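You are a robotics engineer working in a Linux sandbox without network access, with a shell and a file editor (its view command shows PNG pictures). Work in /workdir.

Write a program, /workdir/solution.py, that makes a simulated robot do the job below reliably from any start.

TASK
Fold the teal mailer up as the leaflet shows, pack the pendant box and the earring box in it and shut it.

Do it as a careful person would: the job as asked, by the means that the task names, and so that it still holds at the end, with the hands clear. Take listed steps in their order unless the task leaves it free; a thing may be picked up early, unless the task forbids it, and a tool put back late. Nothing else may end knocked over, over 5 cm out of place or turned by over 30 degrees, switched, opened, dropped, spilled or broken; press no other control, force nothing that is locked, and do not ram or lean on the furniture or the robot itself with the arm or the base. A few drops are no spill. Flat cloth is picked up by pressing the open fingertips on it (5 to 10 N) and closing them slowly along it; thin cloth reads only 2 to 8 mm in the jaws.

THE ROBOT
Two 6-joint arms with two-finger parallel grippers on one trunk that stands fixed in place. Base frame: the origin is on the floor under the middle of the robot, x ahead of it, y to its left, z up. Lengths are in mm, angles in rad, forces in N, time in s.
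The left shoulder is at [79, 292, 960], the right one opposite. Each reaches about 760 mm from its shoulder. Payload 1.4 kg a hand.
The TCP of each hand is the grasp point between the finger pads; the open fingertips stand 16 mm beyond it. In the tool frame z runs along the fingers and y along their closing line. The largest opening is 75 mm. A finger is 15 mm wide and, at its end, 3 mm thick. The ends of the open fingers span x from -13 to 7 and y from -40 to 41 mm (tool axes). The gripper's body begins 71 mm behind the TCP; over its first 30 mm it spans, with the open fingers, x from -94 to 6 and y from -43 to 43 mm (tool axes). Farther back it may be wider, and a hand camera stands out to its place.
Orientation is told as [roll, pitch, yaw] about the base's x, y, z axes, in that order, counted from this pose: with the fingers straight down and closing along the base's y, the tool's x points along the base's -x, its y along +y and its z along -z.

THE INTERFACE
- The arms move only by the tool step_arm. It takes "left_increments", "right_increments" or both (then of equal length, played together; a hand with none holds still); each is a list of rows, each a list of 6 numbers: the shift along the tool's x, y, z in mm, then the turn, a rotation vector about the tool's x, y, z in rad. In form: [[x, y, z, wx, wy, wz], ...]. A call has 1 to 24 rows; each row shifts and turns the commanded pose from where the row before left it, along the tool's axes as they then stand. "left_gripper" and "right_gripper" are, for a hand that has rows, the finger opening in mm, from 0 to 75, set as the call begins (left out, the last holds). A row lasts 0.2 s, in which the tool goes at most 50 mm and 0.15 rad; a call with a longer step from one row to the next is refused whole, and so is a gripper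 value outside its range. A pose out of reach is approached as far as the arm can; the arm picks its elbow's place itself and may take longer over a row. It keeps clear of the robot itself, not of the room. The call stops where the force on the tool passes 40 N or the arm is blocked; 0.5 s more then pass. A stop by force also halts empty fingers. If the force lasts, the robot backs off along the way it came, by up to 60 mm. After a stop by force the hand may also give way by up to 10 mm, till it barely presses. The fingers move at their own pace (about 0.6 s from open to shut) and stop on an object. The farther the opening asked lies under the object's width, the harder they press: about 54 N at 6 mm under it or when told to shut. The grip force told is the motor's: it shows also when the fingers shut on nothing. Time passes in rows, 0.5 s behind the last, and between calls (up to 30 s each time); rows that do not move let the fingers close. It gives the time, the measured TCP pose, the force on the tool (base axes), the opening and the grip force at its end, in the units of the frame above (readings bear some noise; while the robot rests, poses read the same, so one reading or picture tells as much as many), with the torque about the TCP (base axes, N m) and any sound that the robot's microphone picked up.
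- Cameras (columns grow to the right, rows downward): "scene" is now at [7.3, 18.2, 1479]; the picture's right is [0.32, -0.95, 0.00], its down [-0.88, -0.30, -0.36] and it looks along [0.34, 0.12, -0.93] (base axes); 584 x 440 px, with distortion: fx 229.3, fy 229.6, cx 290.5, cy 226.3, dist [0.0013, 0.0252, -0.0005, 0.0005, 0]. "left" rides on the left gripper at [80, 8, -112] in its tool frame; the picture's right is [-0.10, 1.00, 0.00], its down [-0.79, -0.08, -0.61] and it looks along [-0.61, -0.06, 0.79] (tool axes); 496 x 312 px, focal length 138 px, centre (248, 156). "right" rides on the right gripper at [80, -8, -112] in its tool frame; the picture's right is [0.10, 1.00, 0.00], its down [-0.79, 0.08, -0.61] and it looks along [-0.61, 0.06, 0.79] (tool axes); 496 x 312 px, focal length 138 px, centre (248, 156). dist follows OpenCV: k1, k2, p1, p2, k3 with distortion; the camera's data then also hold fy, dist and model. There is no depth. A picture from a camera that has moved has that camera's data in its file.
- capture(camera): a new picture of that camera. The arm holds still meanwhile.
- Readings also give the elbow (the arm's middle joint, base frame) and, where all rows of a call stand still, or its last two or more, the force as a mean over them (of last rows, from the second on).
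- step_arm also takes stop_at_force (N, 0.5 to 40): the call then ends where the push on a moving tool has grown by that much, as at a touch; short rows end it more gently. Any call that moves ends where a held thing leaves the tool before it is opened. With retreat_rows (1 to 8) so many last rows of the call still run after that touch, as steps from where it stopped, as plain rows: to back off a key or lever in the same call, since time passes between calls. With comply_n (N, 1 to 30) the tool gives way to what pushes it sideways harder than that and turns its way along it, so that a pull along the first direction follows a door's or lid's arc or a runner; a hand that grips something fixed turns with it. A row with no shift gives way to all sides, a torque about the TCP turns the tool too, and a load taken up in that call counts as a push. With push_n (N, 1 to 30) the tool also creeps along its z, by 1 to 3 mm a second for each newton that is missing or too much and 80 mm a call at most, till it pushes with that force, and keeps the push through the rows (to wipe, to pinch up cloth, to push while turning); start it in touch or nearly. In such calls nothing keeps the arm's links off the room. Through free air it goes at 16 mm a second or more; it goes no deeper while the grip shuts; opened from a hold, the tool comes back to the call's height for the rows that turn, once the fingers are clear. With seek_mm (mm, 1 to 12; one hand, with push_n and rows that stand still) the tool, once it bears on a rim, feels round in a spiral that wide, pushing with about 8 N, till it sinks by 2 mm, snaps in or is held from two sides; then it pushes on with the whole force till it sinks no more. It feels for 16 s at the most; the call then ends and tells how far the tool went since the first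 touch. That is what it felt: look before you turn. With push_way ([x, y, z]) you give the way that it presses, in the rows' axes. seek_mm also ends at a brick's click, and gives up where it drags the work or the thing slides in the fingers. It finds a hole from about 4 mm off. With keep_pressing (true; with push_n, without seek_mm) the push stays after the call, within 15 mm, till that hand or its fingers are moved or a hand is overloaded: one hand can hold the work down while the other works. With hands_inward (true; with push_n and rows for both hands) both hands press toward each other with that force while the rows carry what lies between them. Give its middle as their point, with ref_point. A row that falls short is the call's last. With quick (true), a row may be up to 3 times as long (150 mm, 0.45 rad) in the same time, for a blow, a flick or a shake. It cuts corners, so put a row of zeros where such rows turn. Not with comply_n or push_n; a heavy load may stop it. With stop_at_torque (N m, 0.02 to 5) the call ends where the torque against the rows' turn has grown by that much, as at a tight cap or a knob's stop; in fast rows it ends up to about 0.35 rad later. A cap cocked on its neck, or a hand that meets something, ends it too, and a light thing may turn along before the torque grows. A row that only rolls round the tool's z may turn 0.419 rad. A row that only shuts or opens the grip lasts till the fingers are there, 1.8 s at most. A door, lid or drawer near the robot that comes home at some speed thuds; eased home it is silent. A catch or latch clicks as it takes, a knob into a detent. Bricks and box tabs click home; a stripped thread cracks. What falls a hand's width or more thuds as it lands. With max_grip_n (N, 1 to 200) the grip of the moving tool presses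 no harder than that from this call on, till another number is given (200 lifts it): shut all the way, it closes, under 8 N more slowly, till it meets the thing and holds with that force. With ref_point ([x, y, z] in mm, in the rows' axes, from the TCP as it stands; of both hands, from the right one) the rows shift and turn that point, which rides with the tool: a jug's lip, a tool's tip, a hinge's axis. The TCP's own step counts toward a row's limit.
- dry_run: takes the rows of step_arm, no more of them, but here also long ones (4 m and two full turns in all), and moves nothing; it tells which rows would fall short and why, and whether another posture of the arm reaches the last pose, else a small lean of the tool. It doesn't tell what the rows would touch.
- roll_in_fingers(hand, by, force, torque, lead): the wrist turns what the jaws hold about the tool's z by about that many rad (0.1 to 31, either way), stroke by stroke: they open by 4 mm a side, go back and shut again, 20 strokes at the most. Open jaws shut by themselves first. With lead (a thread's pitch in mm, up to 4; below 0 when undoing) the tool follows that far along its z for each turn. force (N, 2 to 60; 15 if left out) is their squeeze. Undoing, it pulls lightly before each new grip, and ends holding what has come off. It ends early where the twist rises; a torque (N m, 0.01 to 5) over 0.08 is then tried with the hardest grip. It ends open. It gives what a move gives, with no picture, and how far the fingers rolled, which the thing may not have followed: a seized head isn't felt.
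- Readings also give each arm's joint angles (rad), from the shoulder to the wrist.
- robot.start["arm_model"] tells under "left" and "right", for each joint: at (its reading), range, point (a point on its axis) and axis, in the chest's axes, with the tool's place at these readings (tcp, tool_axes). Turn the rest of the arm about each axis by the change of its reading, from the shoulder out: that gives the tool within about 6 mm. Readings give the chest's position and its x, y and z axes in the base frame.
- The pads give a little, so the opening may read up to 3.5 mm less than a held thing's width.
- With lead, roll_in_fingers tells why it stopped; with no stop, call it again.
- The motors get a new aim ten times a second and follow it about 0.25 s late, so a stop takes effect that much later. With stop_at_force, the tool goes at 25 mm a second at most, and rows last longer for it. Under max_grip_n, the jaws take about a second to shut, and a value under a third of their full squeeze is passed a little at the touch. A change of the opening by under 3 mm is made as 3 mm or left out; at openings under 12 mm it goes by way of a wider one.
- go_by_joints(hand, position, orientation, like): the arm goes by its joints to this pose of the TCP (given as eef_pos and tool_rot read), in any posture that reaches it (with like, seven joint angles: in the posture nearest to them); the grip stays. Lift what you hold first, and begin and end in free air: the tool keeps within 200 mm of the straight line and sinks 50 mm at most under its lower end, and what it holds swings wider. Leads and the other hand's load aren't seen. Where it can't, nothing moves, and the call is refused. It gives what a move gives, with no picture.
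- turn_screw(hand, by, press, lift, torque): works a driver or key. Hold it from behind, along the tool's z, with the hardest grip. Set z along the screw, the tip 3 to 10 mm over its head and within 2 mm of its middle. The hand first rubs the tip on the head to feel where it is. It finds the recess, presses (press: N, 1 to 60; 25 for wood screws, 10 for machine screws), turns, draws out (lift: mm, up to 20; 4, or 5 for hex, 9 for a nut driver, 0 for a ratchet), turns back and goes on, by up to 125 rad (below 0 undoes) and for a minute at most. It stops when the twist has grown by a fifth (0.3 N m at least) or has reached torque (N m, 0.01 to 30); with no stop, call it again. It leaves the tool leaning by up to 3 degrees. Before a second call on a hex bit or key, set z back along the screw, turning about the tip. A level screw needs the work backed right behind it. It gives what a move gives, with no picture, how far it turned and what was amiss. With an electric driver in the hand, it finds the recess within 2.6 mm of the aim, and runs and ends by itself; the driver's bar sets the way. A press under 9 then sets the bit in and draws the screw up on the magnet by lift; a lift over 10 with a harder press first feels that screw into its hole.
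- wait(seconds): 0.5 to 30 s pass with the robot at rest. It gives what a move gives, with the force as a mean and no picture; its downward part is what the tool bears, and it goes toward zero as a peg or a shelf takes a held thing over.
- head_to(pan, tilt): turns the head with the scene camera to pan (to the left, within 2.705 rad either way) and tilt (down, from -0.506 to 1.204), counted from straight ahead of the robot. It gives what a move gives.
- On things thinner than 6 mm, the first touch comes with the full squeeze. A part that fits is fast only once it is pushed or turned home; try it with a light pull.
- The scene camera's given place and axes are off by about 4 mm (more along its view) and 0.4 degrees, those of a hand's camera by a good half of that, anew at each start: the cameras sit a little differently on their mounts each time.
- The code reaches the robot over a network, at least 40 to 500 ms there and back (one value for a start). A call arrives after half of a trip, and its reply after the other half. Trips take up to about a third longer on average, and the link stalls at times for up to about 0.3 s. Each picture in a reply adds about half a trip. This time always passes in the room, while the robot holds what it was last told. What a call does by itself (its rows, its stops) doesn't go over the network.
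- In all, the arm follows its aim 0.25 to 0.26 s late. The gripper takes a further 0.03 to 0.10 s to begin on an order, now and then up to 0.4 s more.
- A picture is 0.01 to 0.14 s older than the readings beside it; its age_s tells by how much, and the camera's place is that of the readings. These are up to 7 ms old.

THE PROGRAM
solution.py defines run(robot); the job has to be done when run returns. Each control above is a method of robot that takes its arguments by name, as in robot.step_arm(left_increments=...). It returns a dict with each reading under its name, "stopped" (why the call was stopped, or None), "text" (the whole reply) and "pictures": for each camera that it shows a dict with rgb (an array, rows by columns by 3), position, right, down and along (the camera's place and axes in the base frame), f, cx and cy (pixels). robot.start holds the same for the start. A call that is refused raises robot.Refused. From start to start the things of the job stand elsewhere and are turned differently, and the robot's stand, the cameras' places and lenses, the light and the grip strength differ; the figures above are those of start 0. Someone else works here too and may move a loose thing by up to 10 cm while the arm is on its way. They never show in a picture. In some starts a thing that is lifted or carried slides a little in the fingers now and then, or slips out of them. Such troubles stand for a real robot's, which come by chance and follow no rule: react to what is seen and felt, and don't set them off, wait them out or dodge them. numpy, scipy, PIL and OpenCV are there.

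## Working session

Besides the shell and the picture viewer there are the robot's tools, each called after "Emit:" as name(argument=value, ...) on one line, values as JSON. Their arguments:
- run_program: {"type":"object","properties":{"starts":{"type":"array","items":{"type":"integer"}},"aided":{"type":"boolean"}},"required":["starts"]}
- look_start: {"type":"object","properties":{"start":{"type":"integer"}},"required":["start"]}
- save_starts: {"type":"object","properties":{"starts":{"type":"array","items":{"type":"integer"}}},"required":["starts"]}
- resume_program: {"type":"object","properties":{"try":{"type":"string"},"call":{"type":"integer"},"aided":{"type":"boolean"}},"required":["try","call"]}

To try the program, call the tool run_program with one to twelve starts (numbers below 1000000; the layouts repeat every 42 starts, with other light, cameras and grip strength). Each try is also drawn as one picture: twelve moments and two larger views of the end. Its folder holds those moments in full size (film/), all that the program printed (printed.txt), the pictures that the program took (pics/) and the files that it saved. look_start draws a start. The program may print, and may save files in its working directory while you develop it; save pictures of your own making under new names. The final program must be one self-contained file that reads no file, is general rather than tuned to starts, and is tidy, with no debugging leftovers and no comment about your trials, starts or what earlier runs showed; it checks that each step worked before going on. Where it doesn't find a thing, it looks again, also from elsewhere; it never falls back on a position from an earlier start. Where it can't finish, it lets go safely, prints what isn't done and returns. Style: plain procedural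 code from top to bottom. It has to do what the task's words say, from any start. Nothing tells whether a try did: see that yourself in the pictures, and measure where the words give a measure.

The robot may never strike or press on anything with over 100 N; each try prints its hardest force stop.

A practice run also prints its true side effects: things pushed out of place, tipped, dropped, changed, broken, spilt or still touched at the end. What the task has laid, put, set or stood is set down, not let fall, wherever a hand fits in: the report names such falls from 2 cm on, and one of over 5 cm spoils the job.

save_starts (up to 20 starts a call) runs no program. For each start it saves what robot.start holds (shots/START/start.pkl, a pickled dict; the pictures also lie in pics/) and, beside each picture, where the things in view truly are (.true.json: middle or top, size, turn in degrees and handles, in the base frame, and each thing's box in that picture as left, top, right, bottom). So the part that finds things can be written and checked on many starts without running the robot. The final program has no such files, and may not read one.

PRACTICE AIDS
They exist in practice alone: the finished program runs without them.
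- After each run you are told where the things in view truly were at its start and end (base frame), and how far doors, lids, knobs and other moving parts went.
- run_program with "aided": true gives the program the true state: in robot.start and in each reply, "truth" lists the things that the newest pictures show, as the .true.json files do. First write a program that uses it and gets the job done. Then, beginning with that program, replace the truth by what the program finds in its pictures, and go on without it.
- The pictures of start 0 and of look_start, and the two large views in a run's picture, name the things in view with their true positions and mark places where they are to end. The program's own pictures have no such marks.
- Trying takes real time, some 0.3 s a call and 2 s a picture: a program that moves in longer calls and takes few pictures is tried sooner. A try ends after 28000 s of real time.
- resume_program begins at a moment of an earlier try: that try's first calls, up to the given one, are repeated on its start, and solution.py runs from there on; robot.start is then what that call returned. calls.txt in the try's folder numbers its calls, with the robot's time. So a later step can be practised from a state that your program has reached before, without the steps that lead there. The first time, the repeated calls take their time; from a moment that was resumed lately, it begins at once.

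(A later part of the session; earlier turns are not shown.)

Emit:
run_program(starts=[213,216,217,220,222,226,228,231,236,241,245,251], aided=false)

```text
start 213: the program ran to its end; ended at 1725 s after 927 calls; force stops 1, the hardest at 40 N; side effects: none; picture: runs/087_start213/film.png
truly, at the start (base frame, mm): teal mailer middle [360.0, 166.0, 741.0], turned -58.0 degrees; pendant box middle [304.0, -175.0, 762.0], turned -125.0 degrees; teal mailer inside top [364.0, 168.0, 743.0], turned -58.0 degrees; earring box middle [375.0, -231.0, 761.0], turned -125.0 degrees; order board middle [340.0, -203.0, 746.0], turned -128.0 degrees; teal mailer right front ear middle [352.0, 27.0, 741.0], turned to -0.0 degrees (shut 90.0, open 0.0); teal mailer front wall middle [291.0, 122.0, 741.0], turned to 0.0 degrees (shut 90.0, open 0.0); teal mailer right inner wall middle [464.0, 2.0, 741.0], turned to -0.0 degrees (shut 90.0, open 0.0); teal mailer right wall top middle [446.0, 31.0, 741.0], turned to -0.0 degrees (shut 90.0, open 0.0); teal mailer left front ear middle [231.0, 217.0, 741.0], turned to -0.0 degrees (shut 90.0, open 0.0); teal mailer right outer wall middle [427.0, 60.0, 741.0], turned to -0.0 degrees (shut 90.0, open 0.0); teal mailer left outer wall middle [293.0, 272.0, 741.0], turned to -0.0 degrees (shut 90.0, open 0.0); teal mailer left wall top middle [275.0, 301.0, 741.0], turned to -0.0 degrees (shut 90.0, open 0.0); teal mailer back wall middle [431.0, 210.0, 741.0], turned to -0.0 degrees (shut 90.0, open 0.0); teal mailer right back ear middle [489.0, 115.0, 741.0], turned to 0.0 degrees (shut 90.0, open 0.0); teal mailer left inner wall middle [257.0, 330.0, 741.0], turned to -0.0 degrees (shut 90.0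, open 0.0)
truly, at the end (base frame, mm): order board middle [340.0, -203.0, 746.0], turned -128.0 degrees; teal mailer left wall top middle [406.0, 144.0, 805.0], turned to 80.6 degrees (shut 90.0, open 0.0); teal mailer left outer wall middle [405.0, 147.0, 773.0], turned to 89.6 degrees (shut 90.0, open 0.0); teal mailer left lid wing middle [410.0, 136.0, 779.0], turned to 92.0 degrees (shut 90.0, open 0.0); teal mailer lid middle [431.0, 57.0, 802.0], turned to 91.5 degrees (shut 90.0, open 0.0); teal mailer front wall middle [381.0, 43.0, 773.0], turned to 89.2 degrees (shut 90.0, open 0.0); teal mailer back wall middle [480.0, 71.0, 773.0], turned to 91.2 degrees (shut 90.0, open 0.0); teal mailer right wall top middle [455.0, -29.0, 805.0], turned to 81.8 degrees (shut 90.0, open 0.0); teal mailer right outer wall middle [456.0, -33.0, 773.0], turned to 89.6 degrees (shut 90.0, open 0.0); teal mailer right inner wall middle [454.0, -26.0, 775.0], turned to 97.5 degrees (shut 90.0, open 0.0)
truly, parts that move: teal mailer right front ear turns from 90 (shut) to 0 (open) degrees: -0 at the start, -74.4 to 153.7 on the way, 89.4 at the end; teal mailer front wall turns from 90 (shut) to 0 (open) degrees: 0 at the start, 0 to 160.1 on the way, 89.2 at the end; teal mailer right inner wall turns from 90 (shut) to 0 (open) degrees: -0 at the start, -0.3 to 109.8 on the way, 97.5 at the end; teal mailer right wall top turns from 90 (shut) to 0 (open) degrees: -0 at the start, -1.1 to 98.6 on the way, 81.8 at the end; teal mailer left front ear turns from 90 (shut) to 0 (open) degrees: -0 at the start, -74.4 to 156.4 on the way, 89.4 at the end; teal mailer right outer wall turns from 90 (shut) to 0 (open) degrees: -0 at the start, -0.2 to 90.4 on the way, 89.6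 at the end; teal mailer left outer wall turns from 90 (shut) to 0 (open) degrees: -0 at the start, -0.5 to 96.9 on the way, 89.6 at the end; teal mailer left wall top turns from 90 (shut) to 0 (open) degrees: -0 at the start, -0.6 to 98.8 on the way, 80.6 at the end
While trying to fold the front wall: a hand met something.
While trying to fold the right back ear: the hands cannot get at the right back ear.
While trying to fold the right front ear: no free way for the right hand.
The mailer is folded, packed and shut.

start 216: the program ran to its end; ended at 1510 s after 835 calls; force stops 0; side effects: none; picture: runs/087_start216/film.png
truly, at the start (base frame, mm): teal mailer middle [353.0, 25.0, 741.0], turned -29.0 degrees; pendant box middle [591.0, -166.0, 762.0], turned -50.0 degrees; teal mailer inside top [355.0, 29.0, 743.0], turned -29.0 degrees; earring box middle [663.0, -112.0, 761.0], turned -50.0 degrees; teal mailer left outer wall middle [244.0, 86.0, 741.0], turned to -0.0 degrees (shut 90.0, open 0.0); teal mailer left wall top middle [213.0, 103.0, 741.0], turned to -0.0 degrees (shut 90.0, open 0.0); teal mailer left back ear middle [295.0, 151.0, 741.0], turned to 0.0 degrees (shut 90.0, open 0.0); teal mailer left inner wall middle [184.0, 120.0, 741.0], turned to -0.0 degrees (shut 90.0, open 0.0); teal mailer left front ear middle [215.0, 9.0, 741.0], turned to -0.0 degrees (shut 90.0, open 0.0); teal mailer right front ear middle [411.0, -101.0, 741.0], turned to -0.0 degrees (shut 90.0, open 0.0); teal mailer back wall middle [394.0, 98.0, 741.0], turned to -0.0 degrees (shut 90.0, open 0.0); teal mailer front wall middle [312.0, -47.0, 741.0], turned to 0.0 degrees (shut 90.0, open 0.0); teal mailer left lid wing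 middle [342.0, 220.0, 741.0], turned to 0.0 degrees (shut 90.0, open 0.0); teal mailer lid middle [433.0, 169.0, 741.0], turned to -0.0 degrees (shut 90.0, open 0.0); teal mailer right outer wall middle [462.0, -36.0, 741.0], turned to -0.0 degrees (shut 90.0, open 0.0); teal mailer right wall top middle [492.0, -53.0, 741.0], turned to -0.0 degrees (shut 90.0, open 0.0)
truly, at the end (base frame, mm): teal mailer left wall top middle [359.0, 129.0, 805.0], turned to 81.0 degrees (shut 90.0, open 0.0); teal mailer left inner wall middle [361.0, 125.0, 775.0], turned to 98.3 degrees (shut 90.0, open 0.0); teal mailer lid middle [398.0, 47.0, 802.0], turned to 91.5 degrees (shut 90.0, open 0.0); teal mailer back wall middle [444.0, 69.0, 773.0], turned to 91.2 degrees (shut 90.0, open 0.0); teal mailer tuck flap middle [354.0, 26.0, 772.0], turned to 88.1 degrees (shut 90.0, open 0.0); teal mailer front wall middle [351.0, 25.0, 773.0], turned to 89.2 degrees (shut 90.0, open 0.0); teal mailer right wall top middle [437.0, -34.0, 805.0], turned to 83.6 degrees (shut 90.0, open 0.0); teal mailer right outer wall middle [438.0, -37.0, 773.0], turned to 89.6 degrees (shut 90.0, open 0.0); teal mailer right inner wall middle [435.0, -31.0, 775.0], turned to 95.7 degrees (shut 90.0, open 0.0); teal mailer right lid wing middle [435.0, -26.0, 779.0], turned to 89.1 degrees (shut 90.0, open 0.0); mailer leaflet middle [666.0, 291.0, 873.0], turned -54.0 degrees; order board middle [627.0, -139.0, 746.0], turned -53.0 degrees
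truly, parts that move: teal mailer left outer wall turns from 90 (shut) to 0 (open) degrees: -0 at the start, -0.2 to 90.5 on the way, 89.6 at the end; teal mailer left wall top turns from 90 (shut) to 0 (open) degrees: -0 at the start, -0.7 to 95.4 on the way, 81 at the end; teal mailer left back ear turns from 90 (shut) to 0 (open) degrees: 0 at the start, -61.4 to 154.5 on the way, 89.4 at the end; teal mailer left inner wall turns from 90 (shut) to 0 (open) degrees: -0 at the start, -0.1 to 110.7 on the way, 98.3 at the end; teal mailer left front ear turns from 90 (shut) to 0 (open) degrees: -0 at the start, -74 to 149.9 on the way, 89.4 at the end; teal mailer right front ear turns from 90 (shut) to 0 (open) degrees: -0 at the start, -73.6 to 147.7 on the way, 89.4 at the end; teal mailer back wall turns from 90 (shut) to 0 (open) degrees: -0 at the start, -0.1 to 157.8 on the way, 91.2 at the end; teal mailer front wall turns from 90 (shut) to 0 (open) degrees: 0 at the start, 0 to 159.9 on the way, 89.2 at the end
The mailer is folded, packed and shut.

start 217: the program ran to its end; ended at 1589 s after 865 calls; force stops 0; side effects: none; picture: runs/087_start217/film.png
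truly, at the start (base frame, mm): teal mailer middle [350.0, 20.0, 741.0], turned -60.0 degrees; pendant box middle [623.0, -125.0, 762.0], turned -64.0 degrees; teal mailer inside top [354.0, 22.0, 743.0], turned -60.0 degrees; earring box middle [706.0, -91.0, 761.0], turned -64.0 degrees; teal mailer left front ear middle [223.0, 76.0, 741.0], turned to -0.0 degrees (shut 90.0, open 0.0); teal mailer left outer wall middle [287.0, 128.0, 741.0], turned to -0.0 degrees (shut 90.0, open 0.0); teal mailer left wall top middle [269.0, 158.0, 741.0], turned to -0.0 degrees (shut 90.0, open 0.0); teal mailer front wall middle [279.0, -22.0, 741.0], turned to 0.0 degrees (shut 90.0, open 0.0); teal mailer left inner wall middle [252.0, 187.0, 741.0], turned to -0.0 degrees (shut 90.0, open 0.0); teal mailer left back ear middle [364.0, 159.0, 741.0], turned to 0.0 degrees (shut 90.0, open 0.0); teal mailer back wall middle [422.0, 62.0, 741.0], turned to -0.0 degrees (shut 90.0, open 0.0); teal mailer right front ear middle [337.0, -118.0, 741.0], turned to -0.0 degrees (shut 90.0, open 0.0); teal mailer left lid wing middle [439.0, 194.0, 741.0], turned to 0.0 degrees (shut 90.0, open 0.0); teal mailer right outer wall middle [413.0, -88.0, 741.0], turned to -0.0 degrees (shut 90.0, open 0.0); teal mailer lid middle [492.0, 103.0, 741.0], turned to -0.0 degrees (shut 90.0, open 0.0); teal mailer right back ear middle [478.0, -36.0, 741.0], turned to 0.0 degrees (shut 90.0, open 0.0)
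truly, at the end (base frame, mm): teal mailer middle [440.0, 43.0, 741.0], turned -79.0 degrees; teal mailer left wall top middle [423.0, 132.0, 805.0], turned to 80.7 degrees (shut 90.0, open 0.0); teal mailer left outer wall middle [422.0, 135.0, 773.0], turned to 89.6 degrees (shut 90.0, open 0.0); teal mailer left inner wall middle [424.0, 128.0, 775.0], turned to 98.5 degrees (shut 90.0, open 0.0); mailer leaflet middle [621.0, 356.0, 873.0], turned -44.0 degrees; teal mailer lid middle [440.0, 43.0, 802.0], turned to 91.5 degrees (shut 90.0, open 0.0); teal mailer right wall top middle [457.0, -45.0, 805.0], turned to 83.1 degrees (shut 90.0, open 0.0); teal mailer front wall middle [389.0, 33.0, 773.0], turned to 89.2 degrees (shut 90.0, open 0.0); teal mailer tuck flap middle [392.0, 34.0, 772.0], turned to 88.1 degrees (shut 90.0, open 0.0); teal mailer right outer wall middle [458.0, -49.0, 773.0], turned to 89.6 degrees (shut 90.0, open 0.0); teal mailer right inner wall middle [457.0, -42.0, 775.0], turned to 96.2 degrees (shut 90.0, open 0.0); teal mailer right lid wing middle [457.0, -35.0, 779.0], turned to 94.6 degrees (shut 90.0, open 0.0); teal mailer back wall middle [490.0, 53.0, 773.0], turned to 91.2 degrees (shut 90.0, open 0.0)
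truly, parts that move: teal mailer left front ear turns from 90 (shut) to 0 (open) degrees: -0 at the start, -77 to 151.7 on the way, 89.5 at the end; teal mailer left outer wall turns from 90 (shut) to 0 (open) degrees: -0 at the start, -0.2 to 90.4 on the way, 89.6 at the end; teal mailer left wall top turns from 90 (shut) to 0 (open) degrees: -0 at the start, -0 to 99.2 on the way, 80.7 at the end; teal mailer front wall turns from 90 (shut) to 0 (open) degrees: 0 at the start, 0 to 160.8 on the way, 89.2 at the end; teal mailer left inner wall turns from 90 (shut) to 0 (open) degrees: -0 at the start, -0.1 to 109.8 on the way, 98.5 at the end; teal mailer left back ear turns from 90 (shut) to 0 (open) degrees: 0 at the start, -64.2 to 160.5 on the way, 89.5 at the end; teal mailer back wall turns from 90 (shut) to 0 (open) degrees: -0 at the start, -0.1 to 158.8 on the way, 91.2 at the end; teal mailer right front ear turns from 90 (shut) to 0 (open) degrees: -0 at the start, -77 to 151.3 on the way, 89.4 at the end
While trying to pack the boxes: the pendant box was not seen where it had been.
The mailer is folded, packed and shut.

start 220: the program ran to its end; ended at 887 s after 501 calls; force stops 0; side effects: none; picture: runs/087_start220/film.png
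truly, at the start (base frame, mm): teal mailer middle [327.0, 35.0, 741.0], turned -63.0 degrees; pendant box middle [607.0, -185.0, 762.0], turned -72.0 degrees; teal mailer inside top [331.0, 37.0, 743.0], turned -63.0 degrees; earring box middle [694.0, -161.0, 761.0], turned -72.0 degrees; teal mailer left outer wall middle [270.0, 146.0, 741.0], turned to -0.0 degrees (shut 90.0, open 0.0); teal mailer left front ear middle [203.0, 98.0, 741.0], turned to -0.0 degrees (shut 90.0, open 0.0); teal mailer left wall top middle [254.0, 177.0, 741.0], turned to -0.0 degrees (shut 90.0, open 0.0); teal mailer front wall middle [254.0, -3.0, 741.0], turned to 0.0 degrees (shut 90.0, open 0.0); teal mailer left inner wall middle [239.0, 208.0, 741.0], turned to -0.0 degrees (shut 90.0, open 0.0); teal mailer left back ear middle [348.0, 173.0, 741.0], turned to 0.0 degrees (shut 90.0, open 0.0); teal mailer back wall middle [401.0, 73.0, 741.0], turned to -0.0 degrees (shut 90.0, open 0.0); teal mailer right inner wall middle [416.0, -137.0, 741.0], turned to -0.0 degrees (shut 90.0, open 0.0); teal mailer right front ear middle [306.0, -102.0, 741.0], turned to -0.0 degrees (shut 90.0, open 0.0); teal mailer right wall top middle [400.0, -107.0, 741.0], turned to -0.0 degrees (shut 90.0, open 0.0); teal mailer right outer wall middle [385.0, -76.0, 741.0], turned to -0.0 degrees (shut 90.0, open 0.0); teal mailer left lid wing middle [425.0, 204.0, 741.0], turned to 0.0 degrees (shut 90.0, open 0.0)
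truly, at the end (base frame, mm): teal mailer middle [404.0, 62.0, 742.0], turned -60.0 degrees; pendant box middle [607.0, -185.0, 762.0], turned -72.0 degrees; teal mailer inside top [407.0, 64.0, 743.0], turned -60.0 degrees; earring box middle [694.0, -161.0, 761.0], turned -72.0 degrees; teal mailer left lid wing middle [448.0, 208.0, 837.0], turned to -3.8 degrees (shut 90.0, open 0.0); teal mailer left inner wall middle [308.0, 229.0, 750.0], turned to 14.6 degrees (shut 90.0, open 0.0); teal mailer left wall top middle [325.0, 201.0, 742.0], turned to 0.6 degrees (shut 90.0, open 0.0); teal mailer left back ear middle [408.0, 194.0, 766.0], turned to 0.4 degrees (shut 90.0, open 0.0); teal mailer left outer wall middle [342.0, 170.0, 741.0], turned to -0.0 degrees (shut 90.0, open 0.0); teal mailer left front ear middle [291.0, 120.0, 770.0], turned to -42.0 degrees (shut 90.0, open 0.0); teal mailer tuck flap middle [527.0, 132.0, 908.0], turned to 0.7 degrees (shut 90.0, open 0.0); teal mailer lid middle [499.0, 116.0, 838.0], turned to 10.8 degrees (shut 90.0, open 0.0); teal mailer right front ear middle [396.0, -66.0, 770.0], turned to -42.1 degrees (shut 90.0, open 0.0); teal mailer back wall middle [465.0, 96.0, 767.0], turned to 54.2 degrees (shut 90.0, open 0.0); teal mailer front wall middle [356.0, 35.0, 773.0], turned to 84.3 degrees (shut 90.0, open 0.0); teal mailer right inner wall middle [499.0, -106.0, 748.0], turned to 12.1 degrees (shut 90.0, open 0.0)
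truly, parts that move: teal mailer left outer wall turns from 90 (shut) to 0 (open) degrees: -0 at the start, -0.5 to 0.3 on the way, -0 at the end; teal mailer left front ear turns from 90 (shut) to 0 (open) degrees: -0 at the start, -75.6 to 0.1 on the way, -42 at the end; teal mailer left wall top turns from 90 (shut) to 0 (open) degrees: -0 at the start, -0 to 12.8 on the way, 0.6 at the end; teal mailer front wall turns from 90 (shut) to 0 (open) degrees: 0 at the start, 0 to 160.4 on the way, 84.3 at the end; teal mailer left inner wall turns from 90 (shut) to 0 (open) degrees: -0 at the start, -0 to 40.7 on the way, 14.6 at the end; teal mailer left back ear turns from 90 (shut) to 0 (open) degrees: 0 at the start, 0 to 8.2 on the way, 0.4 at the end; teal mailer back wall turns from 90 (shut) to 0 (open) degrees: -0 at the start, -0.1 to 94.1 on the way, 54.2 at the end; teal mailer right inner wall turns from 90 (shut) to 0 (open) degrees: -0 at the start, -0.2 to 36.7 on the way, 12.1 at the end
While trying to fold the back wall: the mailer has been moved.
While trying to flatten the left lid wing: the mailer has been moved.
Not done: could not fold the left back ear, nor go on to the steps after it.

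start 222: the program ran to its end; ended at 1516 s after 780 calls; force stops 0; side effects: none; picture: runs/087_start222/film.png
truly, at the start (base frame, mm): teal mailer middle [372.0, 84.0, 741.0], turned -42.0 degrees; pendant box middle [634.0, -142.0, 762.0], turned -128.0 degrees; teal mailer inside top [374.0, 87.0, 743.0], turned -42.0 degrees; earring box middle [702.0, -201.0, 761.0], turned -128.0 degrees; teal mailer left back ear middle [343.0, 220.0, 741.0], turned to 0.0 degrees (shut 90.0, open 0.0); teal mailer back wall middle [427.0, 146.0, 741.0], turned to -0.0 degrees (shut 90.0, open 0.0); teal mailer left outer wall middle [279.0, 168.0, 741.0], turned to -0.0 degrees (shut 90.0, open 0.0); teal mailer left wall top middle [253.0, 191.0, 741.0], turned to -0.0 degrees (shut 90.0, open 0.0); teal mailer left lid wing middle [404.0, 277.0, 741.0], turned to 0.0 degrees (shut 90.0, open 0.0); teal mailer lid middle [482.0, 206.0, 741.0], turned to -0.0 degrees (shut 90.0, open 0.0); teal mailer left inner wall middle [228.0, 214.0, 741.0], turned to -0.0 degrees (shut 90.0, open 0.0); teal mailer left front ear middle [233.0, 99.0, 741.0], turned to -0.0 degrees (shut 90.0, open 0.0); teal mailer front wall middle [316.0, 23.0, 741.0], turned to 0.0 degrees (shut 90.0, open 0.0); teal mailer right back ear middle [510.0, 69.0, 741.0], turned to 0.0 degrees (shut 90.0, open 0.0); teal mailer tuck flap middle [534.0, 264.0, 741.0], turned to -0.0 degrees (shut 90.0, open 0.0); teal mailer right lid wing middle [560.0, 136.0, 741.0], turned to 0.0 degrees (shut 90.0, open 0.0)
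truly, at the end (base frame, mm): teal mailer left wall top middle [451.0, 131.0, 805.0], turned to 81.7 degrees (shut 90.0, open 0.0); teal mailer left outer wall middle [450.0, 134.0, 773.0], turned to 89.6 degrees (shut 90.0, open 0.0); teal mailer left inner wall middle [452.0, 127.0, 775.0], turned to 97.5 degrees (shut 90.0, open 0.0); teal mailer lid middle [468.0, 42.0, 802.0], turned to 91.5 degrees (shut 90.0, open 0.0); teal mailer front wall middle [416.0, 33.0, 773.0], turned to 89.2 degrees (shut 90.0, open 0.0); teal mailer tuck flap middle [419.0, 34.0, 772.0], turned to 88.1 degrees (shut 90.0, open 0.0); teal mailer right wall top middle [483.0, -46.0, 805.0], turned to 83.0 degrees (shut 90.0, open 0.0); mailer leaflet middle [646.0, 397.0, 873.0], turned -33.0 degrees; teal mailer right outer wall middle [484.0, -50.0, 773.0], turned to 89.6 degrees (shut 90.0, open 0.0); teal mailer right inner wall middle [483.0, -43.0, 775.0], turned to 96.3 degrees (shut 90.0, open 0.0); teal mailer back wall middle [517.0, 52.0, 773.0], turned to 91.2 degrees (shut 90.0, open 0.0); teal mailer right lid wing middle [483.0, -38.0, 779.0], turned to 89.1 degrees (shut 90.0, open 0.0)
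truly, parts that move: teal mailer left back ear turns from 90 (shut) to 0 (open) degrees: 0 at the start, -50.5 to 153.5 on the way, 89.4 at the end; teal mailer back wall turns from 90 (shut) to 0 (open) degrees: -0 at the start, -0.1 to 154.5 on the way, 91.2 at the end; teal mailer left outer wall turns from 90 (shut) to 0 (open) degrees: -0 at the start, -0.2 to 91.1 on the way, 89.6 at the end; teal mailer left wall top turns from 90 (shut) to 0 (open) degrees: -0 at the start, -0 to 98.8 on the way, 81.7 at the end; teal mailer left lid wing turns from 90 (shut) to 0 (open) degrees: 0 at the start, -28.1 to 167.2 on the way, 92.5 at the end; teal mailer lid turns from 90 (shut) to 0 (open) degrees: -0 at the start, -9.7 to 91.5 on the way, 91.5 at the end; teal mailer left inner wall turns from 90 (shut) to 0 (open) degrees: -0 at the start, -0 to 110.6 on the way, 97.5 at the end; teal mailer left front ear turns from 90 (shut) to 0 (open) degrees: -0 at the start, -74.2 to 139.8 on the way, 89.4 at the end
The mailer is folded, packed and shut.

start 226: the program ran to its end; ended at 1920 s after 1082 calls; force stops 0; side effects: none; picture: runs/087_start226/film.png
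truly, at the start (base frame, mm): teal mailer middle [331.0, 112.0, 741.0], turned -9.0 degrees; pendant box middle [599.0, -117.0, 762.0], turned -10.0 degrees; teal mailer inside top [332.0, 116.0, 743.0], turned -9.0 degrees; earring box middle [620.0, -30.0, 761.0], turned -10.0 degrees; teal mailer lid middle [357.0, 274.0, 741.0], turned to -0.0 degrees (shut 90.0, open 0.0); teal mailer back wall middle [344.0, 194.0, 741.0], turned to -0.0 degrees (shut 90.0, open 0.0); teal mailer right lid wing middle [461.0, 258.0, 741.0], turned to 0.0 degrees (shut 90.0, open 0.0); teal mailer right back ear middle [455.0, 175.0, 741.0], turned to 0.0 degrees (shut 90.0, open 0.0); teal mailer tuck flap middle [369.0, 351.0, 741.0], turned to -0.0 degrees (shut 90.0, open 0.0); teal mailer left lid wing middle [253.0, 290.0, 741.0], turned to 0.0 degrees (shut 90.0, open 0.0); teal mailer left back ear middle [233.0, 210.0, 741.0], turned to 0.0 degrees (shut 90.0, open 0.0); teal mailer right outer wall middle [455.0, 92.0, 741.0], turned to -0.0 degrees (shut 90.0, open 0.0); teal mailer right wall top middle [489.0, 87.0, 741.0], turned to -0.0 degrees (shut 90.0, open 0.0); teal mailer left outer wall middle [208.0, 131.0, 741.0], turned to -0.0 degrees (shut 90.0, open 0.0); teal mailer front wall middle [319.0, 30.0, 741.0], turned to 0.0 degrees (shut 90.0, open 0.0); teal mailer right inner wall middle [523.0, 82.0, 741.0], turned to -0.0 degrees (shut 90.0, open 0.0)
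truly, at the end (base frame, mm): teal mailer left wall top middle [437.0, 144.0, 804.0], turned to 94.8 degrees (shut 90.0, open 0.0); teal mailer left outer wall middle [437.0, 147.0, 773.0], turned to 89.6 degrees (shut 90.0, open 0.0); teal mailer left inner wall middle [438.0, 140.0, 773.0], turned to 84.5 degrees (shut 90.0, open 0.0); mailer leaflet middle [586.0, 439.0, 873.0], turned -48.0 degrees; teal mailer lid middle [454.0, 55.0, 802.0], turned to 91.4 degrees (shut 90.0, open 0.0); teal mailer front wall middle [403.0, 45.0, 773.0], turned to 89.2 degrees (shut 90.0, open 0.0); teal mailer right wall top middle [471.0, -34.0, 805.0], turned to 82.1 degrees (shut 90.0, open 0.0); teal mailer back wall middle [504.0, 65.0, 773.0], turned to 91.2 degrees (shut 90.0, open 0.0); teal mailer right outer wall middle [471.0, -37.0, 773.0], turned to 89.6 degrees (shut 90.0, open 0.0); teal mailer right inner wall middle [470.0, -30.0, 775.0], turned to 97.2 degrees (shut 90.0, open 0.0)
truly, parts that move: teal mailer lid turns from 90 (shut) to 0 (open) degrees: -0 at the start, -14.8 to 91.5 on the way, 91.4 at the end; teal mailer back wall turns from 90 (shut) to 0 (open) degrees: -0 at the start, -0.1 to 157.6 on the way, 91.2 at the end; teal mailer right lid wing turns from 90 (shut) to 0 (open) degrees: 0 at the start, 0 to 148.5 on the way, 89.1 at the end; teal mailer right back ear turns from 90 (shut) to 0 (open) degrees: 0 at the start, -61.8 to 153.4 on the way, 89.4 at the end; teal mailer tuck flap turns from 90 (shut) to 0 (open) degrees: -0 at the start, -2.1 to 143.1 on the way, 88.1 at the end; teal mailer left lid wing turns from 90 (shut) to 0 (open) degrees: 0 at the start, -28.1 to 151.8 on the way, 89 at the end; teal mailer left back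 ear turns from 90 (shut) to 0 (open) degrees: 0 at the start, -61.8 to 147.7 on the way, 89.4 at the end; teal mailer right outer wall turns from 90 (shut) to 0 (open) degrees: -0 at the start, -0.2 to 90.4 on the way, 89.6 at the end
While trying to fold the front wall: no hand can get at the front wall.
While trying to fold the front wall: the front wall does not give way.
While trying to pack the boxes: the earring box is not between the fingers.
The mailer is folded, packed and shut.

start 228: the program ran to its end; ended at 1673 s after 836 calls; force stops 0; side effects: none; picture: runs/087_start228/film.png
truly, at the start (base frame, mm): teal mailer middle [326.0, 109.0, 741.0], turned -78.0 degrees; pendant box middle [600.0, -114.0, 762.0], turned -16.0 degrees; teal mailer inside top [330.0, 110.0, 743.0], turned -78.0 degrees; earring box middle [629.0, -29.0, 761.0], turned -16.0 degrees; teal mailer left outer wall middle [301.0, 231.0, 741.0], turned to -0.0 degrees (shut 90.0, open 0.0); teal mailer left back ear middle [383.0, 236.0, 741.0], turned to 0.0 degrees (shut 90.0, open 0.0); teal mailer left wall top middle [294.0, 265.0, 741.0], turned to -0.0 degrees (shut 90.0, open 0.0); teal mailer right inner wall middle [366.0, -81.0, 741.0], turned to -0.0 degrees (shut 90.0, open 0.0); teal mailer right wall top middle [359.0, -48.0, 741.0], turned to -0.0 degrees (shut 90.0, open 0.0); teal mailer left inner wall middle [287.0, 299.0, 741.0], turned to -0.0 degrees (shut 90.0, open 0.0); teal mailer left front ear middle [224.0, 203.0, 741.0], turned to -0.0 degrees (shut 90.0, open 0.0); teal mailer back wall middle [408.0, 126.0, 741.0], turned to -0.0 degrees (shut 90.0, open 0.0); teal mailer right front ear middle [269.0, -18.0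, 741.0], turned to -0.0 degrees (shut 90.0, open 0.0); teal mailer right outer wall middle [352.0, -13.0, 741.0], turned to -0.0 degrees (shut 90.0, open 0.0); teal mailer left lid wing middle [466.0, 245.0, 741.0], turned to 0.0 degrees (shut 90.0, open 0.0); teal mailer front wall middle [245.0, 92.0, 741.0], turned to 0.0 degrees (shut 90.0, open 0.0)
truly, at the end (base frame, mm): teal mailer left wall top middle [448.0, 139.0, 805.0], turned to 81.1 degrees (shut 90.0, open 0.0); teal mailer left outer wall middle [447.0, 142.0, 773.0], turned to 89.6 degrees (shut 90.0, open 0.0); teal mailer left inner wall middle [449.0, 135.0, 775.0], turned to 98.2 degrees (shut 90.0, open 0.0); teal mailer left lid wing middle [451.0, 131.0, 779.0], turned to 90.8 degrees (shut 90.0, open 0.0); teal mailer lid middle [466.0, 51.0, 802.0], turned to 91.5 degrees (shut 90.0, open 0.0); mailer leaflet middle [616.0, 428.0, 873.0], turned -53.0 degrees; teal mailer front wall middle [415.0, 40.0, 773.0], turned to 89.2 degrees (shut 90.0, open 0.0); teal mailer tuck flap middle [418.0, 41.0, 772.0], turned to 88.1 degrees (shut 90.0, open 0.0); teal mailer right wall top middle [484.0, -38.0, 805.0], turned to 82.6 degrees (shut 90.0, open 0.0); teal mailer right outer wall middle [485.0, -41.0, 773.0], turned to 89.6 degrees (shut 90.0, open 0.0); teal mailer right inner wall middle [483.0, -34.0, 775.0], turned to 96.7 degrees (shut 90.0, open 0.0); teal mailer right lid wing middle [484.0, -30.0, 779.0], turned to 89.1 degrees (shut 90.0, open 0.0); teal mailer back wall middle [516.0, 61.0, 773.0], turned to 91.2 degrees (shut 90.0, open 0.0)
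truly, parts that move: teal mailer left outer wall turns from 90 (shut) to 0 (open) degrees: -0 at the start, -0.2 to 94.3 on the way, 89.6 at the end; teal mailer left back ear turns from 90 (shut) to 0 (open) degrees: 0 at the start, -70 to 148.7 on the way, 89.4 at the end; teal mailer left wall top turns from 90 (shut) to 0 (open) degrees: -0 at the start, -0 to 99 on the way, 81.1 at the end; teal mailer right inner wall turns from 90 (shut) to 0 (open) degrees: -0 at the start, -0.1 to 108.9 on the way, 96.7 at the end; teal mailer right wall top turns from 90 (shut) to 0 (open) degrees: -0 at the start, -4.5 to 99.4 on the way, 82.6 at the end; teal mailer left inner wall turns from 90 (shut) to 0 (open) degrees: -0 at the start, -0.3 to 110.7 on the way, 98.2 at the end; teal mailer left front ear turns from 90 (shut) to 0 (open) degrees: -0 at the start, -70 to 149 on the way, 89.4 at the end; teal mailer back wall turns from 90 (shut) to 0 (open) degrees: -0 at the start, -0.1 to 160.1 on the way, 91.2 at the end
The mailer is folded, packed and shut.

start 231: the program ran to its end; ended at 1804 s after 903 calls; force stops 0; side effects: none; picture: runs/087_start231/film.png
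truly, at the start (base frame, mm): teal mailer middle [439.0, 66.0, 741.0], turned -11.0 degrees; pendant box middle [622.0, -218.0, 762.0], turned -73.0 degrees; teal mailer inside top [440.0, 70.0, 743.0], turned -11.0 degrees; earring box middle [710.0, -196.0, 761.0], turned -73.0 degrees; teal mailer left outer wall middle [316.0, 90.0, 741.0], turned to -0.0 degrees (shut 90.0, open 0.0); teal mailer left wall top middle [282.0, 97.0, 741.0], turned to -0.0 degrees (shut 90.0, open 0.0); teal mailer left back ear middle [344.0, 168.0, 741.0], turned to 0.0 degrees (shut 90.0, open 0.0); teal mailer left inner wall middle [249.0, 104.0, 741.0], turned to -0.0 degrees (shut 90.0, open 0.0); teal mailer left front ear middle [313.0, 8.0, 741.0], turned to -0.0 degrees (shut 90.0, open 0.0); teal mailer left lid wing middle [367.0, 248.0, 741.0], turned to 0.0 degrees (shut 90.0, open 0.0); teal mailer back wall middle [455.0, 148.0, 741.0], turned to -0.0 degrees (shut 90.0, open 0.0); teal mailer front wall middle [423.0, -15.0, 741.0], turned to 0.0 degrees (shut 90.0, open 0.0); teal mailer lid middle [470.0, 228.0, 741.0], turned to -0.0 degrees (shut 90.0, open 0.0); teal mailer right back ear middle [565.0, 125.0, 741.0], turned to 0.0 degrees (shut 90.0, open 0.0); teal mailer tuck flap middle [485.0, 304.0, 741.0], turned to -0.0 degrees (shut 90.0, open 0.0); teal mailer right outer wall middle [562.0, 42.0, 741.0], turned to -0.0 degrees (shut 90.0, open 0.0)
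truly, at the end (base frame, mm): teal mailer left wall top middle [442.0, 144.0, 805.0], turned to 81.1 degrees (shut 90.0, open 0.0); teal mailer left outer wall middle [441.0, 147.0, 773.0], turned to 89.6 degrees (shut 90.0, open 0.0); teal mailer left inner wall middle [443.0, 140.0, 775.0], turned to 98.1 degrees (shut 90.0, open 0.0); teal mailer lid middle [460.0, 55.0, 802.0], turned to 91.5 degrees (shut 90.0, open 0.0); teal mailer front wall middle [409.0, 45.0, 773.0], turned to 89.2 degrees (shut 90.0, open 0.0); teal mailer tuck flap middle [412.0, 45.0, 772.0], turned to 88.1 degrees (shut 90.0, open 0.0); teal mailer right wall top middle [478.0, -33.0, 805.0], turned to 81.8 degrees (shut 90.0, open 0.0); teal mailer back wall middle [510.0, 65.0, 773.0], turned to 91.2 degrees (shut 90.0, open 0.0); teal mailer right outer wall middle [478.0, -36.0, 773.0], turned to 89.6 degrees (shut 90.0, open 0.0); teal mailer right inner wall middle [477.0, -30.0, 775.0], turned to 97.5 degrees (shut 90.0, open 0.0)
truly, parts that move: teal mailer left outer wall turns from 90 (shut) to 0 (open) degrees: -0 at the start, -0.2 to 90.4 on the way, 89.6 at the end; teal mailer left wall top turns from 90 (shut) to 0 (open) degrees: -0 at the start, -0 to 99.1 on the way, 81.1 at the end; teal mailer left back ear turns from 90 (shut) to 0 (open) degrees: 0 at the start, -58.3 to 146.1 on the way, 89.4 at the end; teal mailer left inner wall turns from 90 (shut) to 0 (open) degrees: -0 at the start, -0 to 109.7 on the way, 98.1 at the end; teal mailer left front ear turns from 90 (shut) to 0 (open) degrees: -0 at the start, -70.9 to 149 on the way, 89.4 at the end; teal mailer left lid wing turns from 90 (shut) to 0 (open) degrees: 0 at the start, -27.3 to 160.6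 on the way, 89.9 at the end; teal mailer back wall turns from 90 (shut) to 0 (open) degrees: -0 at the start, -0.1 to 156.9 on the way, 91.2 at the end; teal mailer front wall turns from 90 (shut) to 0 (open) degrees: 0 at the start, 0 to 158.9 on the way, 89.2 at the end
While trying to roll the left wall: no free way for the left hand.
While trying to roll the left wall: no free way for the left hand.
The mailer is folded, packed and shut.

start 236: the program ran to its end; ended at 1643 s after 893 calls; force stops 0; side effects: none; picture: runs/087_start236/film.png
truly, at the start (base frame, mm): teal mailer middle [334.0, 66.0, 741.0], turned -80.0 degrees; pendant box middle [669.0, -146.0, 762.0], turned 127.0 degrees; teal mailer inside top [338.0, 67.0, 743.0], turned -80.0 degrees; earring box middle [595.0, -196.0, 761.0], turned 127.0 degrees; teal mailer left outer wall middle [313.0, 189.0, 741.0], turned to -0.0 degrees (shut 90.0, open 0.0); teal mailer left front ear middle [235.0, 163.0, 741.0], turned to -0.0 degrees (shut 90.0, open 0.0); teal mailer front wall middle [252.0, 52.0, 741.0], turned to 0.0 degrees (shut 90.0, open 0.0); teal mailer left wall top middle [307.0, 224.0, 741.0], turned to -0.0 degrees (shut 90.0, open 0.0); teal mailer left back ear middle [395.0, 191.0, 741.0], turned to 0.0 degrees (shut 90.0, open 0.0); teal mailer back wall middle [416.0, 80.0, 741.0], turned to -0.0 degrees (shut 90.0, open 0.0); teal mailer left inner wall middle [301.0, 257.0, 741.0], turned to -0.0 degrees (shut 90.0, open 0.0); teal mailer left lid wing middle [478.0, 197.0, 741.0], turned to 0.0 degrees (shut 90.0, open 0.0); teal mailer lid middle [496.0, 94.0, 741.0], turned to -0.0 degrees (shut 90.0, open 0.0); teal mailer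 right outer wall middle [355.0, -57.0, 741.0], turned to -0.0 degrees (shut 90.0, open 0.0); teal mailer right front ear middle [272.0, -59.0, 741.0], turned to -0.0 degrees (shut 90.0, open 0.0); teal mailer right back ear middle [433.0, -31.0, 741.0], turned to 0.0 degrees (shut 90.0, open 0.0)
truly, at the end (base frame, mm): teal mailer left wall top middle [445.0, 128.0, 805.0], turned to 77.5 degrees (shut 90.0, open 0.0); teal mailer left outer wall middle [445.0, 132.0, 773.0], turned to 89.7 degrees (shut 90.0, open 0.0); teal mailer left inner wall middle [446.0, 125.0, 775.0], turned to 101.7 degrees (shut 90.0, open 0.0); teal mailer left lid wing middle [448.0, 121.0, 779.0], turned to 89.1 degrees (shut 90.0, open 0.0); teal mailer right wall top middle [476.0, -49.0, 805.0], turned to 82.3 degrees (shut 90.0, open 0.0); teal mailer lid middle [461.0, 40.0, 802.0], turned to 91.5 degrees (shut 90.0, open 0.0); teal mailer front wall middle [409.0, 31.0, 773.0], turned to 89.2 degrees (shut 90.0, open 0.0); teal mailer right outer wall middle [476.0, -53.0, 773.0], turned to 89.6 degrees (shut 90.0, open 0.0); teal mailer right inner wall middle [475.0, -46.0, 775.0], turned to 97.0 degrees (shut 90.0, open 0.0); mailer leaflet middle [666.0, 297.0, 873.0], turned -58.0 degrees; teal mailer back wall middle [511.0, 48.0, 773.0], turned to 91.2 degrees (shut 90.0, open 0.0); order board middle [632.0, -171.0, 746.0], turned 124.0 degrees
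truly, parts that move: teal mailer left outer wall turns from 90 (shut) to 0 (open) degrees: -0 at the start, -0.2 to 90.5 on the way, 89.7 at the end; teal mailer left front ear turns from 90 (shut) to 0 (open) degrees: -0 at the start, -75.5 to 145.8 on the way, 89.5 at the end; teal mailer front wall turns from 90 (shut) to 0 (open) degrees: 0 at the start, 0 to 160.3 on the way, 89.2 at the end; teal mailer left wall top turns from 90 (shut) to 0 (open) degrees: -0 at the start, -8.7 to 79.7 on the way, 77.5 at the end; teal mailer left back ear turns from 90 (shut) to 0 (open) degrees: 0 at the start, -70.9 to 156 on the way, 89.5 at the end; teal mailer back wall turns from 90 (shut) to 0 (open) degrees: -0 at the start, -0.1 to 160.4 on the way, 91.2 at the end; teal mailer left inner wall turns from 90 (shut) to 0 (open) degrees: -0 at the start, -2.4 to 110.9 on the way, 101.7 at the end; teal mailer left lid wing turns from 90 (shut) to 0 (open) degrees: 0 at the start, -27.6 to 156.7 on the way, 89.1 at the end
The mailer is folded, packed and shut.

start 241: the program ran to its end; ended at 1576 s after 869 calls; force stops 0; side effects: none; picture: runs/087_start241/film.png
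truly, at the start (base frame, mm): teal mailer middle [373.0, 104.0, 741.0], turned -30.0 degrees; pendant box middle [625.0, -212.0, 762.0], turned 12.0 degrees; teal mailer inside top [375.0, 107.0, 743.0], turned -30.0 degrees; earring box middle [611.0, -123.0, 761.0], turned 12.0 degrees; teal mailer left outer wall middle [265.0, 166.0, 741.0], turned to -0.0 degrees (shut 90.0, open 0.0); teal mailer left front ear middle [235.0, 89.0, 741.0], turned to -0.0 degrees (shut 90.0, open 0.0); teal mailer front wall middle [332.0, 32.0, 741.0], turned to 0.0 degrees (shut 90.0, open 0.0); teal mailer left wall top middle [234.0, 183.0, 741.0], turned to -0.0 degrees (shut 90.0, open 0.0); teal mailer left back ear middle [316.0, 230.0, 741.0], turned to 0.0 degrees (shut 90.0, open 0.0); teal mailer back wall middle [414.0, 176.0, 741.0], turned to -0.0 degrees (shut 90.0, open 0.0); teal mailer left inner wall middle [205.0, 200.0, 741.0], turned to -0.0 degrees (shut 90.0, open 0.0); teal mailer left lid wing middle [364.0, 298.0, 741.0], turned to 0.0 degrees (shut 90.0, open 0.0); teal mailer right front ear middle [430.0, -23.0, 741.0], turned to -0.0 degrees (shut 90.0, open 0.0); teal mailer right outer wall middle [482.0, 41.0, 741.0], turned to -0.0 degrees (shut 90.0, open 0.0); teal mailer lid middle [455.0, 246.0, 741.0], turned to -0.0 degrees (shut 90.0, open 0.0); teal mailer right back ear middle [511.0, 118.0, 741.0], turned to 0.0 degrees (shut 90.0, open 0.0)
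truly, at the end (base frame, mm): teal mailer left wall top middle [430.0, 151.0, 805.0], turned to 81.6 degrees (shut 90.0, open 0.0); teal mailer left outer wall middle [430.0, 155.0, 773.0], turned to 89.6 degrees (shut 90.0, open 0.0); teal mailer left lid wing middle [432.0, 141.0, 779.0], turned to 95.6 degrees (shut 90.0, open 0.0); teal mailer lid middle [432.0, 61.0, 802.0], turned to 91.5 degrees (shut 90.0, open 0.0); teal mailer front wall middle [380.0, 60.0, 773.0], turned to 89.2 degrees (shut 90.0, open 0.0); mailer leaflet middle [603.0, 438.0, 873.0], turned -35.0 degrees; teal mailer right wall top middle [433.0, -29.0, 805.0], turned to 81.2 degrees (shut 90.0, open 0.0); teal mailer back wall middle [483.0, 62.0, 773.0], turned to 91.2 degrees (shut 90.0, open 0.0); teal mailer right outer wall middle [433.0, -32.0, 773.0], turned to 89.6 degrees (shut 90.0, open 0.0); teal mailer right inner wall middle [433.0, -25.0, 775.0], turned to 98.0 degrees (shut 90.0, open 0.0); order board middle [619.0, -167.0, 746.0], turned 8.0 degrees
truly, parts that move: teal mailer left outer wall turns from 90 (shut) to 0 (open) degrees: -0 at the start, -0.2 to 90.4 on the way, 89.6 at the end; teal mailer left front ear turns from 90 (shut) to 0 (open) degrees: -0 at the start, -71.1 to 149.4 on the way, 89.4 at the end; teal mailer front wall turns from 90 (shut) to 0 (open) degrees: 0 at the start, 0 to 159 on the way, 89.2 at the end; teal mailer left wall top turns from 90 (shut) to 0 (open) degrees: -0 at the start, -0.8 to 98.9 on the way, 81.6 at the end; teal mailer left back ear turns from 90 (shut) to 0 (open) degrees: 0 at the start, -47.2 to 155.2 on the way, 89.4 at the end; teal mailer back wall turns from 90 (shut) to 0 (open) degrees: -0 at the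 start, -0.1 to 153.6 on the way, 91.2 at the end; teal mailer left inner wall turns from 90 (shut) to 0 (open) degrees: -0 at the start, -0.2 to 110.9 on the way, 97.7 at the end; teal mailer left lid wing turns from 90 (shut) to 0 (open) degrees: 0 at the start, -27.6 to 172 on the way, 95.6 at the end
The mailer is folded, packed and shut.

start 245: the program ran to its end; ended at 1554 s after 920 calls; force stops 0; side effects: none; picture: runs/087_start245/film.png
truly, at the start (base frame, mm): teal mailer middle [353.0, 47.0, 741.0], turned -57.0 degrees; pendant box middle [623.0, -154.0, 762.0], turned -21.0 degrees; teal mailer inside top [356.0, 49.0, 743.0], turned -57.0 degrees; earring box middle [660.0, -72.0, 761.0], turned -21.0 degrees; teal mailer left outer wall middle [284.0, 152.0, 741.0], turned to -0.0 degrees (shut 90.0, open 0.0); teal mailer left wall top middle [265.0, 181.0, 741.0], turned to -0.0 degrees (shut 90.0, open 0.0); teal mailer left back ear middle [359.0, 186.0, 741.0], turned to 0.0 degrees (shut 90.0, open 0.0); teal mailer left inner wall middle [246.0, 209.0, 741.0], turned to -0.0 degrees (shut 90.0, open 0.0); teal mailer left front ear middle [223.0, 96.0, 741.0], turned to -0.0 degrees (shut 90.0, open 0.0); teal mailer back wall middle [422.0, 93.0, 741.0], turned to -0.0 degrees (shut 90.0, open 0.0); teal mailer front wall middle [284.0, 2.0, 741.0], turned to 0.0 degrees (shut 90.0, open 0.0); teal mailer left lid wing middle [432.0, 225.0, 741.0], turned to 0.0 degrees (shut 90.0, open 0.0); teal mailer lid middle [490.0, 138.0, 741.0], turned to -0.0 degrees (shut 90.0, open 0.0); teal mailer right back ear middle [483.0, -2.0, 741.0], turned to 0.0 degrees (shut 90.0, open 0.0); teal mailer right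 outer wall middle [422.0, -57.0, 741.0], turned to -0.0 degrees (shut 90.0, open 0.0); teal mailer right front ear middle [347.0, -92.0, 741.0], turned to -0.0 degrees (shut 90.0, open 0.0)
truly, at the end (base frame, mm): teal mailer left wall top middle [456.0, 137.0, 805.0], turned to 81.4 degrees (shut 90.0, open 0.0); teal mailer left inner wall middle [456.0, 133.0, 775.0], turned to 97.9 degrees (shut 90.0, open 0.0); mailer leaflet middle [590.0, 373.0, 873.0], turned -42.0 degrees; teal mailer lid middle [470.0, 48.0, 802.0], turned to 91.5 degrees (shut 90.0, open 0.0); teal mailer front wall middle [419.0, 40.0, 773.0], turned to 89.2 degrees (shut 90.0, open 0.0); teal mailer tuck flap middle [422.0, 40.0, 772.0], turned to 88.1 degrees (shut 90.0, open 0.0); teal mailer right wall top middle [484.0, -41.0, 805.0], turned to 82.3 degrees (shut 90.0, open 0.0); teal mailer right outer wall middle [485.0, -44.0, 773.0], turned to 89.6 degrees (shut 90.0, open 0.0); teal mailer back wall middle [520.0, 56.0, 773.0], turned to 91.2 degrees (shut 90.0, open 0.0); teal mailer right inner wall middle [484.0, -37.0, 775.0], turned to 96.9 degrees (shut 90.0, open 0.0); teal mailer right lid wing middle [484.0, -33.0, 779.0], turned to 89.1 degrees (shut 90.0, open 0.0)
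truly, parts that move: teal mailer left outer wall turns from 90 (shut) to 0 (open) degrees: -0 at the start, -0.2 to 90.4 on the way, 89.6 at the end; teal mailer left wall top turns from 90 (shut) to 0 (open) degrees: -0 at the start, -0 to 99.2 on the way, 81.4 at the end; teal mailer left back ear turns from 90 (shut) to 0 (open) degrees: 0 at the start, -63.9 to 159.9 on the way, 89.4 at the end; teal mailer left inner wall turns from 90 (shut) to 0 (open) degrees: -0 at the start, -0 to 111 on the way, 97.9 at the end; teal mailer left front ear turns from 90 (shut) to 0 (open) degrees: -0 at the start, -71.4 to 152.4 on the way, 89.5 at the end; teal mailer back wall turns from 90 (shut) to 0 (open) degrees: -0 at the start, -0.1 to 158.4 on the way, 91.2 at the end; teal mailer front wall turns from 90 (shut) to 0 (open) degrees: 0 at the start, 0 to 159.1 on the way, 89.2 at the end; teal mailer left lid wing turns from 90 (shut) to 0 (open) degrees: 0 at the start, -28 to 166.8 on the way, 90.9 at the end
While trying to fold the front wall: the front wall does not give way.
The mailer is folded, packed and shut.

start 251: the program ran to its end; ended at 1605 s after 902 calls; force stops 2, the hardest at 40 N; side effects: none; picture: runs/087_start251/film.png
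truly, at the start (base frame, mm): teal mailer middle [442.0, 131.0, 741.0], turned -74.0 degrees; pendant box middle [541.0, -240.0, 762.0], turned 77.0 degrees; teal mailer inside top [445.0, 133.0, 743.0], turned -74.0 degrees; earring box middle [455.0, -215.0, 761.0], turned 77.0 degrees; teal mailer right front ear middle [395.0, 0.0, 741.0], turned to -0.0 degrees (shut 90.0, open 0.0); order board middle [498.0, -228.0, 746.0], turned 74.0 degrees; teal mailer right inner wall middle [496.0, -54.0, 741.0], turned to -0.0 degrees (shut 90.0, open 0.0); teal mailer left inner wall middle [387.0, 317.0, 741.0], turned to -0.0 degrees (shut 90.0, open 0.0); teal mailer right wall top middle [487.0, -22.0, 741.0], turned to -0.0 degrees (shut 90.0, open 0.0); teal mailer right outer wall middle [477.0, 12.0, 741.0], turned to -0.0 degrees (shut 90.0, open 0.0); teal mailer left wall top middle [396.0, 285.0, 741.0], turned to -0.0 degrees (shut 90.0, open 0.0); teal mailer front wall middle [362.0, 108.0, 741.0], turned to 0.0 degrees (shut 90.0, open 0.0); teal mailer left front ear middle [332.0, 216.0, 741.0], turned to -0.0 degrees (shut 90.0, open 0.0); teal mailer left outer wall middle [406.0, 251.0, 741.0], turned to -0.0 degrees (shut 90.0, open 0.0); teal mailer right back ear middle [551.0, 46.0, 741.0], turned to 0.0 degrees (shut 90.0, open 0.0); teal mailer left back ear middle [488.0, 262.0, 741.0], turned to 0.0 degrees (shut 90.0, open 0.0)
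truly, at the end (base frame, mm): teal mailer left wall top middle [423.0, 190.0, 805.0], turned to 81.9 degrees (shut 90.0, open 0.0); teal mailer left outer wall middle [422.0, 193.0, 773.0], turned to 89.6 degrees (shut 90.0, open 0.0); teal mailer left lid wing middle [427.0, 183.0, 779.0], turned to 89.1 degrees (shut 90.0, open 0.0); order board middle [498.0, -228.0, 746.0], turned 74.0 degrees; teal mailer lid middle [451.0, 104.0, 802.0], turned to 91.5 degrees (shut 90.0, open 0.0); teal mailer front wall middle [401.0, 88.0, 773.0], turned to 89.2 degrees (shut 90.0, open 0.0); teal mailer back wall middle [499.0, 119.0, 773.0], turned to 91.2 degrees (shut 90.0, open 0.0); teal mailer right wall top middle [478.0, 18.0, 805.0], turned to 79.6 degrees (shut 90.0, open 0.0); teal mailer right inner wall middle [477.0, 21.0, 775.0], turned to 99.6 degrees (shut 90.0, open 0.0)
truly, parts that move: teal mailer right front ear turns from 90 (shut) to 0 (open) degrees: -0 at the start, -74.3 to 146 on the way, 89.5 at the end; teal mailer right inner wall turns from 90 (shut) to 0 (open) degrees: -0 at the start, -0.2 to 110.8 on the way, 99.6 at the end; teal mailer left inner wall turns from 90 (shut) to 0 (open) degrees: -0 at the start, -0 to 111.6 on the way, 97.3 at the end; teal mailer right wall top turns from 90 (shut) to 0 (open) degrees: -0 at the start, -4.6 to 86.9 on the way, 79.6 at the end; teal mailer right outer wall turns from 90 (shut) to 0 (open) degrees: -0 at the start, -0.2 to 90.4 on the way, 89.6 at the end; teal mailer left wall top turns from 90 (shut) to 0 (open) degrees: -0 at the start, -1.1 to 99 on the way, 81.9 at the end; teal mailer front wall turns from 90 (shut) to 0 (open) degrees: 0 at the start, 0 to 160 on the way, 89.2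 at the end; teal mailer left front ear turns from 90 (shut) to 0 (open) degrees: -0 at the start, -74.3 to 148.6 on the way, 89.4 at the end
While trying to fold the back wall: a hand met something.
While trying to fold the back wall: a hand met something.
While trying to roll the left wall: no free way for the left hand.
The mailer is folded, packed and shut.
```

```bash
cd /workdir && ls runs/087_start220 runs/087_start220/film && ls runs/087_start220/pics | wc -l && cat runs/087_start220/printed.txt && cmp solution.py runs/087_start220/solution.py && echo same; cp solution.py old/solution_087_final.py
```

```text
runs/087_start220:
calls.txt
film
film.png
pics
printed.txt
solution.py

runs/087_start220/film:
00_0s.png
01_87s.png
02_165s.png
03_308s.png
04_442s.png
05_535s.png
06_664s.png
07_696s.png
08_757s.png
09_797s.png
10_843s.png
11_887s.png
304
While trying to fold the back wall: the mailer has been moved.
While trying to flatten the left lid wing: the mailer has been moved.
Not done: could not fold the left back ear, nor go on to the steps after it.
same
```

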